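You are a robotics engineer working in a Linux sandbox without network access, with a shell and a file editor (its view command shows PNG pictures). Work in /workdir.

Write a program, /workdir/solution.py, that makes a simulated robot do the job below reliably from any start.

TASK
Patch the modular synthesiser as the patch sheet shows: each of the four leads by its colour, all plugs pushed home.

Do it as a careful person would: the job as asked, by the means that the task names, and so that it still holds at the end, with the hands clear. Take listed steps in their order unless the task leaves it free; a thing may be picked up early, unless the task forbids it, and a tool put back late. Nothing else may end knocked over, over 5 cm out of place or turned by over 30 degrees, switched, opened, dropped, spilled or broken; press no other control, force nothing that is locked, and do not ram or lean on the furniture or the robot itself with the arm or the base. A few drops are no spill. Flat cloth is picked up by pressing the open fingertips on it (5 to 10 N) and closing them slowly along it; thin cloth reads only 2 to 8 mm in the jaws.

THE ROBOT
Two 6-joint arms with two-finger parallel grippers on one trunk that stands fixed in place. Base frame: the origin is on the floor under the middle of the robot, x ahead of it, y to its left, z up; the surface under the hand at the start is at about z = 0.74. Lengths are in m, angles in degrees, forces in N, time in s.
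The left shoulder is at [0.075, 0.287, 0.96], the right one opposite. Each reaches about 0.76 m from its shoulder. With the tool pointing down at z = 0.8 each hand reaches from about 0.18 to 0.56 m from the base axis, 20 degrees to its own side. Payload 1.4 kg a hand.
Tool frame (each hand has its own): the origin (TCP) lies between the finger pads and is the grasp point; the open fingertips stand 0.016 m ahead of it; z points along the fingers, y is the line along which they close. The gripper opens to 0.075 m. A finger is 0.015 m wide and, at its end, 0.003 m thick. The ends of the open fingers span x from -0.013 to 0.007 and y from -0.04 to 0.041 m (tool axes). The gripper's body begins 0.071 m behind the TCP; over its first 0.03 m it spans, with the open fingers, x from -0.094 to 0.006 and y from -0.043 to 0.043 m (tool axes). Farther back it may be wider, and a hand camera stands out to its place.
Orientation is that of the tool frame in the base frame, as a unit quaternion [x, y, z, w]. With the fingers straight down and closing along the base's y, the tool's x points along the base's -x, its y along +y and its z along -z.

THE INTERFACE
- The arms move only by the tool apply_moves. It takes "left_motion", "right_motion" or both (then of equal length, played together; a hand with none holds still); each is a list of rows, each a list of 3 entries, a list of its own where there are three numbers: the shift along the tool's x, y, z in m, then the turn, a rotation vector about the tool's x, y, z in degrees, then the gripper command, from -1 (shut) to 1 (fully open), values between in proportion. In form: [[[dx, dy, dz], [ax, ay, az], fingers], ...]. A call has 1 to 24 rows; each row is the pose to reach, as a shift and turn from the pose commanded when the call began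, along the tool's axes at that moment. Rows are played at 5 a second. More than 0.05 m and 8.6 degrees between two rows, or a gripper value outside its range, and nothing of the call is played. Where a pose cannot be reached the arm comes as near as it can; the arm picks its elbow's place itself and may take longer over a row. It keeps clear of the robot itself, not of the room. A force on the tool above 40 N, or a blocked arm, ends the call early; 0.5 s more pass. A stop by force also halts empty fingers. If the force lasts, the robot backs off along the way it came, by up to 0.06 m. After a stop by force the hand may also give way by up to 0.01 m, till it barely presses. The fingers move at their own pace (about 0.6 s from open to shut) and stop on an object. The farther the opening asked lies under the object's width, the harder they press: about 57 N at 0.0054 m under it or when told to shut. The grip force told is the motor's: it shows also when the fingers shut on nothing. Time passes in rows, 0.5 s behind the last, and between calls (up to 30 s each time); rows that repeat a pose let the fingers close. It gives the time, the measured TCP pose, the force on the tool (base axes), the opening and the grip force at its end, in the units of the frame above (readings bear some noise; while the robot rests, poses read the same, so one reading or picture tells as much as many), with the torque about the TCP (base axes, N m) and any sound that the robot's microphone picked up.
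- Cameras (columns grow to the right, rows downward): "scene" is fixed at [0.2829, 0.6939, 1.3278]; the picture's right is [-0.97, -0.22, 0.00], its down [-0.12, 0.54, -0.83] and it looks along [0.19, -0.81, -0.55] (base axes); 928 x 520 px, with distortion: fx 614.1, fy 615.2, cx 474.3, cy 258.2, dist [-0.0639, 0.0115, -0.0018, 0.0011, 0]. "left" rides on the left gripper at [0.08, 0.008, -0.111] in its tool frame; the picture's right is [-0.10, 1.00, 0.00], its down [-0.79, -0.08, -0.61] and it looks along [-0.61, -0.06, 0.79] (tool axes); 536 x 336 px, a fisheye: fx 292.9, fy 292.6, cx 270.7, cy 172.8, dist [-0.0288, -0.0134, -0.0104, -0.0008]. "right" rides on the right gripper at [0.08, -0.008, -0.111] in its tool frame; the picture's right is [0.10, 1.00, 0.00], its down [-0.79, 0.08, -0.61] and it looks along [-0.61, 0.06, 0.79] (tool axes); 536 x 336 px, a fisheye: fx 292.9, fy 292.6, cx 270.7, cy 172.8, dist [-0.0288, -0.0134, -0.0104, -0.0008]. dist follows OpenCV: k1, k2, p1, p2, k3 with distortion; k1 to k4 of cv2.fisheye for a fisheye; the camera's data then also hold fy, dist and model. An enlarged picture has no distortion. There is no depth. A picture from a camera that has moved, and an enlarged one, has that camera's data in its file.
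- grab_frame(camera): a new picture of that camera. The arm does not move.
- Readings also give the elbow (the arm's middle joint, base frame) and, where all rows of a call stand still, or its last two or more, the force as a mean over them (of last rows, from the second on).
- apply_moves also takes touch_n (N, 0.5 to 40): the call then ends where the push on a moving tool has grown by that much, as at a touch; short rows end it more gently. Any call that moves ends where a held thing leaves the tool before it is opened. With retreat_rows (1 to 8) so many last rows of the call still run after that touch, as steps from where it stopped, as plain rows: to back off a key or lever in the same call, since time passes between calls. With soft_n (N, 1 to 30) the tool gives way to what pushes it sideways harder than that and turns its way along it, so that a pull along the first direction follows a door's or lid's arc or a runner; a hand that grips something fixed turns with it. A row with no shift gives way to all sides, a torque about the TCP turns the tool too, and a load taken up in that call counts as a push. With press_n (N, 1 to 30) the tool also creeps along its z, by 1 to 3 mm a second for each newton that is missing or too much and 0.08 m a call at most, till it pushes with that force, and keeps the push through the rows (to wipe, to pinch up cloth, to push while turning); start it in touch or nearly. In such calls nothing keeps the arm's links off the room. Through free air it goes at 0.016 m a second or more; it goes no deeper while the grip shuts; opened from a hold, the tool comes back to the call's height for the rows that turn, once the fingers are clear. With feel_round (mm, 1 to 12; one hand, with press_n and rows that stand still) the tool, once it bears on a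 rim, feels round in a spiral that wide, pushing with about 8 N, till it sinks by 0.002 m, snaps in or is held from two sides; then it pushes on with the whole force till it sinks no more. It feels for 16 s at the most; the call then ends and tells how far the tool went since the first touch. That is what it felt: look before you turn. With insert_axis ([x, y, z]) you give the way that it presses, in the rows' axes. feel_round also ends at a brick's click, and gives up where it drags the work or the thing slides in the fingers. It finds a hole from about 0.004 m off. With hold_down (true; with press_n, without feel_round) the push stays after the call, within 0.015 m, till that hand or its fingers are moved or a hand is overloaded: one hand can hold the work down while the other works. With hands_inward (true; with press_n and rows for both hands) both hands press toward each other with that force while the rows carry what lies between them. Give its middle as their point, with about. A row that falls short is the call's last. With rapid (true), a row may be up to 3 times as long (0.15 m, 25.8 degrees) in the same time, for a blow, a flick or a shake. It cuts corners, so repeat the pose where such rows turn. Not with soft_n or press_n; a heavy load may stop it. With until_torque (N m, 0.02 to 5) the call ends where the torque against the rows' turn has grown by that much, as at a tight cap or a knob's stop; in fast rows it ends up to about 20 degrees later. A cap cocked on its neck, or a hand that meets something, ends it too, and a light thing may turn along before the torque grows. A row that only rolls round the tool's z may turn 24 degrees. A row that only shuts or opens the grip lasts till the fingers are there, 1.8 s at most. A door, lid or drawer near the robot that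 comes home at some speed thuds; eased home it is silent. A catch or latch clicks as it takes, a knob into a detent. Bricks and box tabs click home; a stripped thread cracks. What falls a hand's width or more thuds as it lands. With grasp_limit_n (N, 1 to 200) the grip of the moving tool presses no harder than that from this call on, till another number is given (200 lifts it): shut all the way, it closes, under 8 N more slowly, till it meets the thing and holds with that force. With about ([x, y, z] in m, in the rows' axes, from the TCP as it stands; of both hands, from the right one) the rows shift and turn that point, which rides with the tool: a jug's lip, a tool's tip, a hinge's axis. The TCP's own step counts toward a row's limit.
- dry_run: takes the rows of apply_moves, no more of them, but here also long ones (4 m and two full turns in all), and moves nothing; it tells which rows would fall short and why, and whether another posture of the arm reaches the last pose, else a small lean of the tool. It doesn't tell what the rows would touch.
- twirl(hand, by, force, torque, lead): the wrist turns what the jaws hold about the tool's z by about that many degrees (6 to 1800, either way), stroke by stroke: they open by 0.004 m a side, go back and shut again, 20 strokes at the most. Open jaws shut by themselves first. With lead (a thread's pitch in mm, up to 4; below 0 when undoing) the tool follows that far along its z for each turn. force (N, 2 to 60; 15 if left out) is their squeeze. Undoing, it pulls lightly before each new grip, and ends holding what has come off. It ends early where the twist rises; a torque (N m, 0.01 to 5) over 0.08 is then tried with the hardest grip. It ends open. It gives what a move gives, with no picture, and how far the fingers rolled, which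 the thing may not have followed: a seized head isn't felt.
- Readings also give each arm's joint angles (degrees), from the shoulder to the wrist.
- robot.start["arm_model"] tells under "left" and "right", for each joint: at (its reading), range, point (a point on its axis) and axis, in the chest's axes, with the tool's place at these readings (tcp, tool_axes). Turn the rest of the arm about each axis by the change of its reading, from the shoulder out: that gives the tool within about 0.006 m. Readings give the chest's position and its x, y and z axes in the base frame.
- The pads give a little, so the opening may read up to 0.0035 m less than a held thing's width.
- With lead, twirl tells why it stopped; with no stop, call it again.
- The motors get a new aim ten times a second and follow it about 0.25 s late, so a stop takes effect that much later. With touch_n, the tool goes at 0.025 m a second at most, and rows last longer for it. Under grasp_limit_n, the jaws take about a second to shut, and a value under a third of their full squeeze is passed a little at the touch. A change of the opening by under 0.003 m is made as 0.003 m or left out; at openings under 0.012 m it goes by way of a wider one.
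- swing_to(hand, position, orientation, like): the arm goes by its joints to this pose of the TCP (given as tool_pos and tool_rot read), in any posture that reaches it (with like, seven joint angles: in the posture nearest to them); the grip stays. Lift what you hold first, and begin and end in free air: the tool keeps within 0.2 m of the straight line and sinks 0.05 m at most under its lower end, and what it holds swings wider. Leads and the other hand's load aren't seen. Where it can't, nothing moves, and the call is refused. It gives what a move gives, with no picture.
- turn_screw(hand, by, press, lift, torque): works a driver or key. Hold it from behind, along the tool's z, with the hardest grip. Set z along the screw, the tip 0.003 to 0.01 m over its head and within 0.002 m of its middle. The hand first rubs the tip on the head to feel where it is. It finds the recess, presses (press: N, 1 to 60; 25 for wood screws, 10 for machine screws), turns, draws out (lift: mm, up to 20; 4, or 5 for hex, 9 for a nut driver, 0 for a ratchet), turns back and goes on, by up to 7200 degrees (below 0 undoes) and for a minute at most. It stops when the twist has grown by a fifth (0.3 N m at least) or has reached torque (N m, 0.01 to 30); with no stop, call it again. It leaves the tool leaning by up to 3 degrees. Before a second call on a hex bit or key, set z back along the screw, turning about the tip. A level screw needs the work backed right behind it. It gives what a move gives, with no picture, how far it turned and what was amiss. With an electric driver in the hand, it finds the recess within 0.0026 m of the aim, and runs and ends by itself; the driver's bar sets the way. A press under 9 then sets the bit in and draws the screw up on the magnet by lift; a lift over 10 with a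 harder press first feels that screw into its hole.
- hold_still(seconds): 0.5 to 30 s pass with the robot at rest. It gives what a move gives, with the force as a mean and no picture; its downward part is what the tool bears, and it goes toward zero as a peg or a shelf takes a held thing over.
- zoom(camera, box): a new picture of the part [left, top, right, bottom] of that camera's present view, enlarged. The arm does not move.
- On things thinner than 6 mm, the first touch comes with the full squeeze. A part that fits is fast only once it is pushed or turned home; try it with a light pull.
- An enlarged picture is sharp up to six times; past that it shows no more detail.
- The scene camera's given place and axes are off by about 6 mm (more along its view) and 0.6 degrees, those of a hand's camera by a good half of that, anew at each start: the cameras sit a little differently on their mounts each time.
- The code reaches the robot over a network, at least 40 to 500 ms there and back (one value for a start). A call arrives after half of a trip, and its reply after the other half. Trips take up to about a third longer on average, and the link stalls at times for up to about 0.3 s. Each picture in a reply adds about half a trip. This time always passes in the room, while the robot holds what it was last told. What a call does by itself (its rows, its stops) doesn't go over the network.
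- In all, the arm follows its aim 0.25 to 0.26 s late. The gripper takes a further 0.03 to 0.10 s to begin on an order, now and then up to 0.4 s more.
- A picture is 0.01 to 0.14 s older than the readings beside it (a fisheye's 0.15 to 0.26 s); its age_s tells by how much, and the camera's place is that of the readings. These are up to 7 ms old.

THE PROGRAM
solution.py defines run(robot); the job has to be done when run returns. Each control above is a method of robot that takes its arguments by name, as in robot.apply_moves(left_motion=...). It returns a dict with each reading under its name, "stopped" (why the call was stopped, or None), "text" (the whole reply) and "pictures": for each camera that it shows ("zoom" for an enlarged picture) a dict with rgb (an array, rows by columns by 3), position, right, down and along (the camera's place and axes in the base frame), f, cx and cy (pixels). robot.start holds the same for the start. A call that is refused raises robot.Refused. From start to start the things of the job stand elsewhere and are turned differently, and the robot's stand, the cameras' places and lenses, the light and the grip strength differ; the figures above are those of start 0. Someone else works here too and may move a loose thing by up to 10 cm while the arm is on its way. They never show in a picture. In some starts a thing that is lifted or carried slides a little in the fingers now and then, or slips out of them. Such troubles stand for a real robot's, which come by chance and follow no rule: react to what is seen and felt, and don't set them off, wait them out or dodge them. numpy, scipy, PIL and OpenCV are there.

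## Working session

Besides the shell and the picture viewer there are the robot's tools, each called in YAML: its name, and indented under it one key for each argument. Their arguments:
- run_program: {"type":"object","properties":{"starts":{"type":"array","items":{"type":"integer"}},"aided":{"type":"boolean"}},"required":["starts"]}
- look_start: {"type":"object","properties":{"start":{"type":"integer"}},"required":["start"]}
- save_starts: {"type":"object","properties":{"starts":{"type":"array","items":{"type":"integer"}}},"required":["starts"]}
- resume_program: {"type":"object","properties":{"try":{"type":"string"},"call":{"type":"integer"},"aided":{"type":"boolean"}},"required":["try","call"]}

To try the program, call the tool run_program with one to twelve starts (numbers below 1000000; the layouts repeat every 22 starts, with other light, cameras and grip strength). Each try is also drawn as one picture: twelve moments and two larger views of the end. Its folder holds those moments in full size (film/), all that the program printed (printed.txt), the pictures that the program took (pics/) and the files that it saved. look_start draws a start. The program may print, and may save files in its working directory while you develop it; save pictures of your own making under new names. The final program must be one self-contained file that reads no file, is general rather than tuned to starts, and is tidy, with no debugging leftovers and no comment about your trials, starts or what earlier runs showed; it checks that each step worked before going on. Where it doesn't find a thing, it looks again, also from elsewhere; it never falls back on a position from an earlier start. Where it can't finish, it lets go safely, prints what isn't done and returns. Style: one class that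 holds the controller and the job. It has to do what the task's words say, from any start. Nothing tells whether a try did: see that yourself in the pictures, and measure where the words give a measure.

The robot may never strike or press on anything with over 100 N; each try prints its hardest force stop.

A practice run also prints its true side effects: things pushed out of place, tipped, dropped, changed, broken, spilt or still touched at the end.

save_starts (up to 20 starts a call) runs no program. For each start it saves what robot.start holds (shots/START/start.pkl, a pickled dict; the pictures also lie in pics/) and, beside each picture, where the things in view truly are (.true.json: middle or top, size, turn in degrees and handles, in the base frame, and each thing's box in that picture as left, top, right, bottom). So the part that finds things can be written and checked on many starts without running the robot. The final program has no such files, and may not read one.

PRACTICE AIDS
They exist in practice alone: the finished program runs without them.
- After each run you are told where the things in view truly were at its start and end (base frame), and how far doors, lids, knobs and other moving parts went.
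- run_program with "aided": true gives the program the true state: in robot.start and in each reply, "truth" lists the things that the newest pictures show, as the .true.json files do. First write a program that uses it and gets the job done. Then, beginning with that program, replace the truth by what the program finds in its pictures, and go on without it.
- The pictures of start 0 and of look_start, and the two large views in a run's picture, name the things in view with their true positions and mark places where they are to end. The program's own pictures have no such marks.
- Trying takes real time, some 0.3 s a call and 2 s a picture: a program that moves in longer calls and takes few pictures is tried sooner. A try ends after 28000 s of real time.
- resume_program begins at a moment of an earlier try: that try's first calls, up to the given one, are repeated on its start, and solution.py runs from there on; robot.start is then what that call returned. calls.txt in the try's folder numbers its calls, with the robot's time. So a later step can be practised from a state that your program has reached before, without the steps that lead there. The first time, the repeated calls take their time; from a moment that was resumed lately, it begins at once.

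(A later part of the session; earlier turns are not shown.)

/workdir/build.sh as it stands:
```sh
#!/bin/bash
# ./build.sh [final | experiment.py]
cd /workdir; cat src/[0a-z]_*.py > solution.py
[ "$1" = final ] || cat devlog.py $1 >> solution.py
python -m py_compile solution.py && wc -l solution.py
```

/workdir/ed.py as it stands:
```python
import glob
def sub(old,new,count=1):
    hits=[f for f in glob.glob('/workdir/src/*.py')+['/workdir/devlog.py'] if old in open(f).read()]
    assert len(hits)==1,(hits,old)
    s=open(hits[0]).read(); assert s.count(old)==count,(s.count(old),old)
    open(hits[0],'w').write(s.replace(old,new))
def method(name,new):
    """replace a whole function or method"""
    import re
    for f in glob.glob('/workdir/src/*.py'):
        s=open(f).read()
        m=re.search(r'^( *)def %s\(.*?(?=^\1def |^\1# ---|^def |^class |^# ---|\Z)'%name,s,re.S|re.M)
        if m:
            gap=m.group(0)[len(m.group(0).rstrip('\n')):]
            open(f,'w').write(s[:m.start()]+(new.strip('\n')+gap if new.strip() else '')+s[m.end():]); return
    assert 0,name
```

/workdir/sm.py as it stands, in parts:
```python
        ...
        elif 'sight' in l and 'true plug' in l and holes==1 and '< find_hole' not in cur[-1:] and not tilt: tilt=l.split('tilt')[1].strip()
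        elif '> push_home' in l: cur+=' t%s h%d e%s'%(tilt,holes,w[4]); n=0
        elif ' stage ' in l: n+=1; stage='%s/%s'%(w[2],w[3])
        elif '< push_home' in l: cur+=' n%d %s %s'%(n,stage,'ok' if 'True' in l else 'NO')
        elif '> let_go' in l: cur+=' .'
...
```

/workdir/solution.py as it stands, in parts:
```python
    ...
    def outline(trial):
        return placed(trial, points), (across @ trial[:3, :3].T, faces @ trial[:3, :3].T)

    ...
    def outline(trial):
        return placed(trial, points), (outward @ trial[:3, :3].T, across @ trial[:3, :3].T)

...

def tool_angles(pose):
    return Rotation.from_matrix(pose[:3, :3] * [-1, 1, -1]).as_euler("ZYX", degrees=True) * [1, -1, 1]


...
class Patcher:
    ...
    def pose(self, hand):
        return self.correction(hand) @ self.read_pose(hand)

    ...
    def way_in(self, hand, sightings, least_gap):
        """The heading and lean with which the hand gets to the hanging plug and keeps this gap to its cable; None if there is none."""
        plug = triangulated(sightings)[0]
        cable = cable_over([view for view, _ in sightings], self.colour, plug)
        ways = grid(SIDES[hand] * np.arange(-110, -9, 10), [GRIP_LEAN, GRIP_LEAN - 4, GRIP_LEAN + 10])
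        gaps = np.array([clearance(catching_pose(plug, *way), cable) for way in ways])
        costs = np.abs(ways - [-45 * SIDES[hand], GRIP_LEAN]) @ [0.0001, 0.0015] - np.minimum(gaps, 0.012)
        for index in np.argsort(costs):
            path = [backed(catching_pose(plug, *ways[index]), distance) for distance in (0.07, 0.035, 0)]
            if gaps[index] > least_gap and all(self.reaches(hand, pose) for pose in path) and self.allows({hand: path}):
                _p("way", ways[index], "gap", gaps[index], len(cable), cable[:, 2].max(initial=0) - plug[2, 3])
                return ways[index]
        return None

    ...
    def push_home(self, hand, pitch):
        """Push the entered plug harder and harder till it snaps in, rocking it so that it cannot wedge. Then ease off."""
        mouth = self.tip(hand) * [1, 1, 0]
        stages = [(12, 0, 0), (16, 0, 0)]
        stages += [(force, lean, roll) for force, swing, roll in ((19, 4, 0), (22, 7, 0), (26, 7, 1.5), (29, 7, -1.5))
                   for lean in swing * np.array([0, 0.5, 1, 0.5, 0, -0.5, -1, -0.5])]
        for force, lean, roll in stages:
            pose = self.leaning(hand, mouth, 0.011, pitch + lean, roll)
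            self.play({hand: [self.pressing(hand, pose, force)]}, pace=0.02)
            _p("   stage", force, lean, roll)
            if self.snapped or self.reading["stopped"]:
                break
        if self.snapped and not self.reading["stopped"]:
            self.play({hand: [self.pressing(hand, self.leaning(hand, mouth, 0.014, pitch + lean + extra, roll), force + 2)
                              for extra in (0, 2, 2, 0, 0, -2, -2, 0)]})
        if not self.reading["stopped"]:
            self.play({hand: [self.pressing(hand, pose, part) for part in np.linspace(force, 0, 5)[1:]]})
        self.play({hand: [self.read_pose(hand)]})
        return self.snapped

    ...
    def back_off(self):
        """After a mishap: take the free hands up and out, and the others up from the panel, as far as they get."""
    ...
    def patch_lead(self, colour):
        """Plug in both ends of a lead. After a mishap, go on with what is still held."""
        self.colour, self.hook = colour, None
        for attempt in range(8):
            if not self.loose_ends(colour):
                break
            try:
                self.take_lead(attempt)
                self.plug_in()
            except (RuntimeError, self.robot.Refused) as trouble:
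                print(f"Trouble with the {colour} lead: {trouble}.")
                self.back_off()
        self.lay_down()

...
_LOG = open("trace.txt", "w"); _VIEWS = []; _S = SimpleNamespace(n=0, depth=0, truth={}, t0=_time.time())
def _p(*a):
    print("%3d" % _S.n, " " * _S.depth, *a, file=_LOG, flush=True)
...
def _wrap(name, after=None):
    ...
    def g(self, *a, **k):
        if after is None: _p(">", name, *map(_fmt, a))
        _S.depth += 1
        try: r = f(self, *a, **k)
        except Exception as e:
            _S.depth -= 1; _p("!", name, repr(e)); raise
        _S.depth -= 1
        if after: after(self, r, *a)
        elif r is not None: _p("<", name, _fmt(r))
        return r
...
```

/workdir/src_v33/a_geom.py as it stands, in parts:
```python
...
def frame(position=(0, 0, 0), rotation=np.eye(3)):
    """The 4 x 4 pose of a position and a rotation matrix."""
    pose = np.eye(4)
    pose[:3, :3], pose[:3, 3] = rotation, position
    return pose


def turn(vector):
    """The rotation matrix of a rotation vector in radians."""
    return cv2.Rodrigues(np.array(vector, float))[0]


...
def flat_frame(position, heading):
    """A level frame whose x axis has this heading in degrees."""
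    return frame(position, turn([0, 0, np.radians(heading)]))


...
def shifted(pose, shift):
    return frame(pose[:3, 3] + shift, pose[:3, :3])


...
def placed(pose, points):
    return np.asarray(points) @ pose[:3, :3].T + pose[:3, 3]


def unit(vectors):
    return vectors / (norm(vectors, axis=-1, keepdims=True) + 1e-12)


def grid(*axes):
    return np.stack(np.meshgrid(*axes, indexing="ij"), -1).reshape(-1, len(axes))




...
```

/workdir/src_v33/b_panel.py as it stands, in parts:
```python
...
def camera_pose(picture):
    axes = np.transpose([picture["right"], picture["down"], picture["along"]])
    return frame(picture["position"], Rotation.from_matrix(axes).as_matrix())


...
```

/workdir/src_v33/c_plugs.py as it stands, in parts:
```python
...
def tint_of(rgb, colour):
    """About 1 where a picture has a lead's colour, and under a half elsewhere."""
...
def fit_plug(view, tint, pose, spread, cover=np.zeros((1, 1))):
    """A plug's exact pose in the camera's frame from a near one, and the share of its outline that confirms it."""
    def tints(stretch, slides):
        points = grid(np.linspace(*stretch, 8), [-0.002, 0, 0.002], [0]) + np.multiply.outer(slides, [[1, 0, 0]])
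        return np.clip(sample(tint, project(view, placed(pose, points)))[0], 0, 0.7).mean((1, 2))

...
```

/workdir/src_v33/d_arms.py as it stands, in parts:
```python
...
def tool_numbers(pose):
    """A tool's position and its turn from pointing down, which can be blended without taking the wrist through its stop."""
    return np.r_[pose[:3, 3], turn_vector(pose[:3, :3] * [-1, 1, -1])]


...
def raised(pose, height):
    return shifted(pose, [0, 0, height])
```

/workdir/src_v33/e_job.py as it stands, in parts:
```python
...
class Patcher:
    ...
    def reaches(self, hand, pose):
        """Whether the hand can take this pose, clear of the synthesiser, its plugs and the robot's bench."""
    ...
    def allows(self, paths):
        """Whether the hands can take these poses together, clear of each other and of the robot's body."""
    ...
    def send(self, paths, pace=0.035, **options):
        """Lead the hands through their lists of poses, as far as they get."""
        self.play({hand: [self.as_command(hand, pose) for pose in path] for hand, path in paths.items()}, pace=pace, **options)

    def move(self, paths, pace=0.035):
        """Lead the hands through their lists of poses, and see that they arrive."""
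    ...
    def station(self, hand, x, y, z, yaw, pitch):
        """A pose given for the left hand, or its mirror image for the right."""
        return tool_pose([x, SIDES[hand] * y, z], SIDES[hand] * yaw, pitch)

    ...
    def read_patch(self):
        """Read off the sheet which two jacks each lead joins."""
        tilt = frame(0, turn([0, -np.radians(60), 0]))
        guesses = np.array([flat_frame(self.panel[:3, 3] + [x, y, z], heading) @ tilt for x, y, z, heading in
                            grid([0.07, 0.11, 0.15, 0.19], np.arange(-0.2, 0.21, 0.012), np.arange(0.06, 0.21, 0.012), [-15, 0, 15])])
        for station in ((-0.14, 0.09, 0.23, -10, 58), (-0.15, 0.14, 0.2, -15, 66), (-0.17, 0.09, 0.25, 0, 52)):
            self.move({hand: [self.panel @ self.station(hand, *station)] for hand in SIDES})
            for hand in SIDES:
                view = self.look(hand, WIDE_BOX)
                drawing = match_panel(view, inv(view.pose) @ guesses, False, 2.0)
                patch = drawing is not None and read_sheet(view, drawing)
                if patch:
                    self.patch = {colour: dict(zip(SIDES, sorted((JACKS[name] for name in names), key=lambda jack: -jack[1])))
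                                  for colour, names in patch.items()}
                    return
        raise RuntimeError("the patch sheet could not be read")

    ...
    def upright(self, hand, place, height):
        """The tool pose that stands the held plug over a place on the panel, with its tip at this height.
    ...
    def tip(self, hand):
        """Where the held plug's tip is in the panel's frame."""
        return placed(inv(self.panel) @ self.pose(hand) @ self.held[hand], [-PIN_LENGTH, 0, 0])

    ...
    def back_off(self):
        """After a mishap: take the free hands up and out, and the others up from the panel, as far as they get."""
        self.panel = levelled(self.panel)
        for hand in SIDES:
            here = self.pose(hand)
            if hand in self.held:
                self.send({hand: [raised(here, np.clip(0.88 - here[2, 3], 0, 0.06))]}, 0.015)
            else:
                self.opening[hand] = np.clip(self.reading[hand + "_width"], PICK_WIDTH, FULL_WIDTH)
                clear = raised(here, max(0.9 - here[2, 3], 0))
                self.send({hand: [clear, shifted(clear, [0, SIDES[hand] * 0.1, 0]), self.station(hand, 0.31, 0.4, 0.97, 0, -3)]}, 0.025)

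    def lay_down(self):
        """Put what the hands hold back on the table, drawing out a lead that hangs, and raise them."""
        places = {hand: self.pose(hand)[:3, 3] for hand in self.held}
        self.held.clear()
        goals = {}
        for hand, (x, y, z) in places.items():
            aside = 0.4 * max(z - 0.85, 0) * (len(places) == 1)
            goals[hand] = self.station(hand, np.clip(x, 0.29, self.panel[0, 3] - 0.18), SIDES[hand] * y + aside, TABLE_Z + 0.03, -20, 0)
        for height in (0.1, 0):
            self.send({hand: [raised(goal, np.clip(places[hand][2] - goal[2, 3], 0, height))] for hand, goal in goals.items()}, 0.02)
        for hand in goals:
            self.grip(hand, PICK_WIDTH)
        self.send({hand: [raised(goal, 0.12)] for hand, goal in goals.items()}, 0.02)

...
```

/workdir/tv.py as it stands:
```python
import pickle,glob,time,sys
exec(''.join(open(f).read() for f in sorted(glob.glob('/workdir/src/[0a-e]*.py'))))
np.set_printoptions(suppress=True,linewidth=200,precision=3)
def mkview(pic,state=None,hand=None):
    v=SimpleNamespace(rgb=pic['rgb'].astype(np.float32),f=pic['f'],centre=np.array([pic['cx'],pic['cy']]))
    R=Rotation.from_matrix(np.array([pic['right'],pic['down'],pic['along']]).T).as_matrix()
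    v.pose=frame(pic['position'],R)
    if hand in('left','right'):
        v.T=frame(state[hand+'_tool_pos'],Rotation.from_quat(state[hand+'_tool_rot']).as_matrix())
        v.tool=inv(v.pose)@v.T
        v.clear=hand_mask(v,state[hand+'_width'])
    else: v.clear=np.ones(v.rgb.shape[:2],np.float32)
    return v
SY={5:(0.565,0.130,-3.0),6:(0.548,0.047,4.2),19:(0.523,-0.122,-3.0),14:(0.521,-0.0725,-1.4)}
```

```bash
cd /workdir && cat > src/0_head.py <<'EOF'
"""Patch a modular synthesiser as its patch sheet shows.

The hand cameras first calibrate the arms on the panel and read the sheet. Then, lead by lead, one hand lifts a plug off
the table, the other catches the plug that hangs from it, and each steers its plug into a jack and pushes till it snaps.
Lengths are in metres and forces in newtons.
"""
from contextlib import suppress
from itertools import product
from types import SimpleNamespace

import cv2
import numpy as np
from numpy.linalg import inv, norm
from scipy import ndimage
from scipy.optimize import least_squares
from scipy.spatial.transform import Rotation

# The synthesiser's make. Its frame lies in the middle of the panel, with x to the back, y to the left and z up.
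TABLE_Z = 0.74
PANEL_Z = 0.798
PANEL_DEPTH = 0.13
MODULE_WIDTH = 0.06
KNOB_X = 0.0225
CHEEK_Y = 0.157
FOOT_X, FOOT_Y = 0.05, 0.138
RING_RADIUS = 0.00525
JACKS = {name: np.array([x, y, 0.0]) for name, x, y in [
    ("OSCILLATOR RAMP", -0.012, 0.135), ("OSCILLATOR PULSE", -0.012, 0.105), ("OSCILLATOR PITCH", -0.045, 0.12),
    ("FILTER IN", -0.012, 0.075), ("FILTER OUT", -0.012, 0.045), ("FILTER CUTOFF", -0.045, 0.06),
    ("WAVE SINE", -0.012, 0.015), ("WAVE STEP", -0.012, -0.015),
    ("ENVELOPE GATE", -0.012, -0.045), ("ENVELOPE OUT", -0.012, -0.075),
    ("AMPLIFIER IN", -0.012, -0.105), ("AMPLIFIER OUT", -0.012, -0.135), ("AMPLIFIER LEVEL", -0.045, -0.12)]}
MODULE_COLOURS = np.array([[180, 191, 203], [70, 73, 82], [143, 184, 206], [197, 197, 168], [74, 85, 100]], float)
RING_COLOUR = np.array([122, 134, 146.])
SCREW_COLOUR = np.array([178, 187, 198.])
CASE_COLOUR = np.array([30, 33, 35.])
CHEEK_COLOUR = np.array([150, 110, 90.])
PAPER_COLOUR = np.array([210, 213, 205.])

# The leads. A plug's frame lies on its barrel's face, with x toward the cable.
COLOURS = ("red", "blue", "yellow", "green")
PIN_LENGTH = 0.014
BARREL_LENGTH = 0.026
BARREL_RADIUS = 0.0051
# A plug's outline. Sides: distance from the barrel's face, radius, taper. Rims: distance, radius, offset, facing.
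PLUG_SIDES = np.array([[along, BARREL_RADIUS, 0] for along in np.linspace(0.002, 0.0245, 16)]
                      + [[0.0006, 0.00485, -0.4], [0.0275, 0.0034, 0], [0.0287, 0.0034, 0], [0.031, 0.003, 0]])
PLUG_RIMS = np.array([[0, 0.00455, side, -1] for side in np.linspace(0.0021, 0.0039, 6)]
                     + [[0.026, 0.0047, side, 1] for side in (0.0038, 0.004, 0.0042)])

# The robot. Its soft joints press only as hard as the command lies beyond the tool, which it may by so far or so many radians.
SIDES = {"left": 1, "right": -1}
OTHER = {"left": "right", "right": "left"}
STIFFNESS = np.array([80, 80, 80, 10, 10, 10.])
GREATEST_LAG, GREATEST_TWIST = 0.195, 0.39
FULL_WIDTH = 0.075
FINGERTIP = 0.016
FINGER_THICKNESS = 0.00333
BENCH_EDGE, BENCH_TOP = 0.17, 0.87

# The parts of a hand camera's view that are enlarged.
WIDE_BOX = [100, 0, 436, 336]
FINGER_BOX = [165, 60, 375, 270]
PANEL_BOX = [150, 0, 390, 240]
PLUG_BOX = [210, 90, 330, 210]

# The way of working. A plug is held for plugging so far along its barrel, so deep and at this lean in degrees.
GRIP_PLACE, GRIP_DEPTH, GRIP_LEAN = 0.012, 0.0035, 27
PICK_WIDTH = 0.022
PICK_PITCH = -30
SNAG_FORCE = 6.2
CATCHING_PLACE = np.array([0.39, 0, 0.86])
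MAP_CORNER, MAP_CELL, MAP_SHAPE = np.array([0.15, -0.5, TABLE_Z + 0.002]), 0.004, (110, 250)
EOF
cat > /tmp/p.py <<'EOF'
from ed import *
import re
sub('''            _p("   stage", force, lean, roll)
''','')
sub('''                _p("way", ways[index], "gap", gaps[index], len(cable), cable[:, 2].max(initial=0) - plug[2, 3])
''','')
sub('''            except (RuntimeError, self.robot.Refused) as trouble:
                print(f"Trouble with the {colour} lead: {trouble}.")
                self.back_off()
''','''            except Exception as trouble:
                print(f"Trouble with the {colour} lead: {trouble}.")
                with suppress(RuntimeError, self.robot.Refused):
                    self.back_off()
''')
sub('''        except (RuntimeError, self.robot.Refused) as trouble:
            print(f"Stopping''','''        except Exception as trouble:
            print(f"Stopping''')
method('tool_angles','')
TA='''def tool_angles(pose):
    return Rotation.from_matrix(pose[:3, :3] * [-1, 1, -1]).as_euler("ZYX", degrees=True) * [1, -1, 1]
'''
sub('''def _p(*a):''',TA+'''def _p(*a):''')
open('tv.py','a').write(TA)
sub('''            except Exception as e:
''' if 0 else '''            _S.depth -= 1; _p("!", name, repr(e)); raise''','''            _S.depth -= 1; _p("!", name, repr(e), "" if isinstance(e, RuntimeError) else _tb.format_exc()[-400:]); raise''')
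for f in glob.glob('/workdir/src/[a-e]*.py'):
    s=open(f).read().strip('\n'); s=re.sub(r'\n{4,}','\n\n\n',s)
    open(f,'w').write('\n\n'+s+'\n')
s=open('sm.py').read()
s=s.replace("""        elif ' stage ' in l: n+=1; stage='%s/%s'%(w[2],w[3])
""","""        elif w[1]=='mv' and 'snap' in l: stage=str(int(w[0])-n)
""").replace("""cur+=' t%s h%d e%s'%(tilt,holes,w[4]); n=0""","""cur+=' t%s h%d e%s'%(tilt,holes,w[4]); n=int(w[0]); stage='-'""").replace("""cur+=' n%d %s %s'%(n,stage,'ok' if 'True' in l else 'NO')""","""cur+=' n%s %s'%(stage,'ok' if 'True' in l else 'NO')""")
open('sm.py','w').write(s)
EOF
PYTHONPATH=. python /tmp/p.py; ./build.sh final; awk 'length>132{print FILENAME": "FNR": "$0}' src/*.py; grep -n -B3 -A3 "^# -----" solution.py | cut -c1-80 | head -50
```

```text
1728 solution.py
src/b_panel.py: 149:         found, wanted = ((values - (values * weight).sum(1, keepdims=True) / count) * weight for values in (image[row, column], model))
src/c_plugs.py: 120:     pose = pose @ frame([slides[np.argmax(tints((0.001, 0.005), slides) - tints((-0.008, -0.001), slides) - 2 * np.abs(slides))], 0, 0])
src/d_arms.py: 17:     return [frame(row[:3], turn(row[3:]) * [-1, 1, -1]) for row in np.linspace(tool_numbers(first), tool_numbers(last), count + 1)[1:]]
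src/d_arms.py: 39:     return SimpleNamespace(used=used, at=np.radians(model["at"])[used], limits=np.radians(model["range"])[used].T, tool=chest @ tool,
src/e_job.py: 76:         outlines = [[hand_points(arm, solve(arm, pose)) for pose in paths.get(hand, [self.pose(hand)])] for hand, arm in self.arms.items()]
src/e_job.py: 158:         view = SimpleNamespace(rgb=picture["rgb"].astype(np.float32), f=picture["f"], centre=np.array([picture["cx"], picture["cy"]]),
src/e_job.py: 210:             for station in ((-0.2, 0.1, 0.17, -10, 8), (-0.1, 0.09, 0.12, -15, 25), (-0.075, 0.085, 0.07, -20, 52), (-0.15, 0.1, 0.17, -5, 42)):
src/e_job.py: 248:                             grid([0.07, 0.11, 0.15, 0.19], np.arange(-0.2, 0.21, 0.012), np.arange(0.06, 0.21, 0.012), [-15, 0, 15])])
src/e_job.py: 280:         pose, share = fit_plug(view, tint_of(view.rgb, self.colour), view.tool @ self.held[hand], [0.004, 0.0006, doubt, 1e-4, 0.006, 0.03])
src/e_job.py: 291:                     and self.allows({hand: [raised(grasp, 0.07), raised(grasp, 0.035), shifted(grasp, [0, -SIDES[hand] * 0.003, 0])]}):
src/e_job.py: 481:         """The heading and lean with which the hand gets to the hanging plug and keeps this gap to its cable; None if there is none."""
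src/e_job.py: 634:         beside = {other: [self.upright(other, np.array([-0.09, jack[1] + SIDES[other] * 0.14, 0]), 0.035)]} if other in self.held else {}
src/e_job.py: 701:             self.move({hand: [self.upright(hand, self.tip(hand) * [1, 1, 0], 0.02), self.upright(hand, np.array([-0.08, jack[1], 0]), 0.03)]}, 0.025)
src/e_job.py: 820:                 self.send({hand: [clear, shifted(clear, [0, SIDES[hand] * 0.1, 0]), self.station(hand, 0.31, 0.4, 0.97, 0, -3)]}, 0.025)
src/e_job.py: 829:             goals[hand] = self.station(hand, np.clip(x, 0.29, self.panel[0, 3] - 0.18), SIDES[hand] * y + aside, TABLE_Z + 0.03, -20, 0)
src/e_job.py: 831:             self.send({hand: [raised(goal, np.clip(places[hand][2] - goal[2, 3], 0, height))] for hand, goal in goals.items()}, 0.02)
73-MAP_CORNER, MAP_CELL, MAP_SHAPE = np.array([0.15, -0.5, TABLE_Z + 0.002]), 0.
74-
75-
76:# ---------------------------------------------------------------- geometry
77-
78-def frame(position=(0, 0, 0), rotation=np.eye(3)):
79-    """The 4 x 4 pose of a position and a rotation matrix."""
--
133-    return flat_frame([*panel[:2, 3], PANEL_Z], heading_of(panel))
134-
135-
136:# ---------------------------------------------------------------- pictures
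137-
138-def camera_pose(picture):
139-    axes = np.transpose([picture["right"], picture["down"], picture["along"]
--
220-    return np.where(good, gaps, np.nan)
221-
222-
223:# ---------------------------------------------------------------- the panel
224-
225-def module_colour(y):
226-    return MODULE_COLOURS[np.clip(((0.15 - np.asarray(y)) / MODULE_WIDTH).as
--
356-    return clear
357-
358-
359:# ---------------------------------------------------------------- the finge
360-
361-def finger_edges(width):
362-    """Points on the outline of the two fingertips as their camera sees them
--
409-    return tool if seen.mean() > 0.6 else guess, cv2.dilate(cover, np.ones((
410-
411-
412:# ---------------------------------------------------------------- the plugs
413-
414-def tint_of(rgb, colour):
415-    """About 1 where a picture has a lead's colour, and under a half elsewhe
--
648-    return sorted((places[stretches == index + 1].mean() for index in range(
649-
650-
651:# ---------------------------------------------------------------- the arms
652-
653-def tool_pose(position, yaw, pitch, roll=0):
654-    """A tool pose. With no yaw and pitch the fingers point down; a pitch ab
--
839-    return shifted(pose, [0, 0, height])
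840-
```

```bash
cd /workdir && cat > /tmp/p.py <<'EOF'
from ed import *
sub('''        found, wanted = ((values - (values * weight).sum(1, keepdims=True) / count) * weight for values in (image[row, column], model))
''','''        found, wanted = ((values - (values * weight).sum(1, keepdims=True) / count) * weight
                         for values in (image[row, column], model))
''')
sub('''    pose = pose @ frame([slides[np.argmax(tints((0.001, 0.005), slides) - tints((-0.008, -0.001), slides) - 2 * np.abs(slides))], 0, 0])
''','''    contrasts = tints((0.001, 0.005), slides) - tints((-0.008, -0.001), slides)
    pose = pose @ frame([slides[np.argmax(contrasts - 2 * np.abs(slides))], 0, 0])
''')
sub('''    return [frame(row[:3], turn(row[3:]) * [-1, 1, -1]) for row in np.linspace(tool_numbers(first), tool_numbers(last), count + 1)[1:]]
''','''    rows = np.linspace(tool_numbers(first), tool_numbers(last), count + 1)[1:]
    return [frame(row[:3], turn(row[3:]) * [-1, 1, -1]) for row in rows]
''')
sub('''limits=np.radians(model["range"])[used].T, tool=chest @ tool,
                           points=placed(chest, model["point"])[used], axes=unit(np.array(model["axis"])[used]) @ chest[:3, :3].T)''',
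'''limits=np.radians(model["range"])[used].T,
                           tool=chest @ tool, points=placed(chest, model["point"])[used],
                           axes=unit(np.array(model["axis"])[used]) @ chest[:3, :3].T)''')
sub('''for pose in paths.get(hand, [self.pose(hand)])] for hand, arm in self.arms.items()]''','''for pose in paths.get(hand, [self.pose(hand)])]
                    for hand, arm in self.arms.items()]''')
sub('''f=picture["f"], centre=np.array([picture["cx"], picture["cy"]]),
                               pose=self.pose(hand) @ inv(self.mount[hand]), tool=self.mount[hand],
                               read=camera_pose(picture) @ self.told_mount[hand])''','''f=picture["f"],
                               centre=np.array([picture["cx"], picture["cy"]]), pose=self.pose(hand) @ inv(self.mount[hand]),
                               tool=self.mount[hand], read=camera_pose(picture) @ self.told_mount[hand])''')
sub('''(-0.1, 0.09, 0.12, -15, 25), (-0.075''','''(-0.1, 0.09, 0.12, -15, 25),
                            (-0.075''')
sub('''        guesses = np.array([flat_frame(self.panel[:3, 3] + [x, y, z], heading) @ tilt for x, y, z, heading in
                            grid([0.07, 0.11, 0.15, 0.19], np.arange(-0.2, 0.21, 0.012), np.arange(0.06, 0.21, 0.012), [-15, 0, 15])])
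''','''        places = grid([0.07, 0.11, 0.15, 0.19], np.arange(-0.2, 0.21, 0.012), np.arange(0.06, 0.21, 0.012)) + self.panel[:3, 3]
        guesses = np.array([flat_frame(place, heading) @ tilt for place, heading in product(places, (-15, 0, 15))])
''')
sub('''        pose, share = fit_plug(view, tint_of(view.rgb, self.colour), view.tool @ self.held[hand], [0.004, 0.0006, doubt, 1e-4, 0.006, 0.03])
''','''        spread = [0.004, 0.0006, doubt, 1e-4, 0.006, 0.03]
        pose, share = fit_plug(view, tint_of(view.rgb, self.colour), view.tool @ self.held[hand], spread)
''')
sub('''            if self.reaches(hand, grasp) and self.reaches(hand, raised(grasp, 0.03)) \\
                    and self.allows({hand: [raised(grasp, 0.07), raised(grasp, 0.035), shifted(grasp, [0, -SIDES[hand] * 0.003, 0])]}):
''','''            path = [raised(grasp, 0.07), raised(grasp, 0.035), shifted(grasp, [0, -SIDES[hand] * 0.003, 0])]
            if self.reaches(hand, grasp) and self.reaches(hand, raised(grasp, 0.03)) and self.allows({hand: path}):
''')
sub('''"""The heading and lean with which the hand gets to the hanging plug and keeps this gap to its cable; None if there is none."""''','''"""The heading and lean that get the hand to the hanging plug with this gap to its cable; None if there are none."""''')
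sub('''        beside = {other: [self.upright(other, np.array([-0.09, jack[1] + SIDES[other] * 0.14, 0]), 0.035)]} if other in self.held else {}
''','''        waiting_place = np.array([-0.09, jack[1] + SIDES[other] * 0.14, 0])
        beside = {other: [self.upright(other, waiting_place, 0.035)]} if other in self.held else {}
''')
sub('''            self.move({hand: [self.upright(hand, self.tip(hand) * [1, 1, 0], 0.02), self.upright(hand, np.array([-0.08, jack[1], 0]), 0.03)]}, 0.025)
''','''            over, before = self.tip(hand) * [1, 1, 0], np.array([-0.08, jack[1], 0])
            self.move({hand: [self.upright(hand, over, 0.02), self.upright(hand, before, 0.03)]}, 0.025)
''')
sub('''                clear = raised(here, max(0.9 - here[2, 3], 0))
                self.send({hand: [clear, shifted(clear, [0, SIDES[hand] * 0.1, 0]), self.station(hand, 0.31, 0.4, 0.97, 0, -3)]}, 0.025)
''','''                clear, out = raised(here, max(0.9 - here[2, 3], 0)), self.station(hand, 0.31, 0.4, 0.97, 0, -3)
                self.send({hand: [clear, shifted(clear, [0, SIDES[hand] * 0.1, 0]), out]}, 0.025)
''')
sub('''            aside = 0.4 * max(z - 0.85, 0) * (len(places) == 1)
            goals[hand] = self.station(hand, np.clip(x, 0.29, self.panel[0, 3] - 0.18), SIDES[hand] * y + aside, TABLE_Z + 0.03, -20, 0)
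''','''            aside = SIDES[hand] * y + 0.4 * max(z - 0.85, 0) * (len(places) == 1)
            goals[hand] = self.station(hand, np.clip(x, 0.29, self.panel[0, 3] - 0.18), aside, TABLE_Z + 0.03, -20, 0)
''')
sub('''            self.send({hand: [raised(goal, np.clip(places[hand][2] - goal[2, 3], 0, height))] for hand, goal in goals.items()}, 0.02)
''','''            self.send({hand: [raised(goal, np.clip(places[hand][2] - goal[2, 3], 0, height))]
                       for hand, goal in goals.items()}, 0.02)
''')
EOF
PYTHONPATH=. python /tmp/p.py; ./build.sh; awk 'length>132' src/*.py | wc -l; rm -rf src_v33; cp -r src src_v33
```

```text
1847 solution.py
0
```

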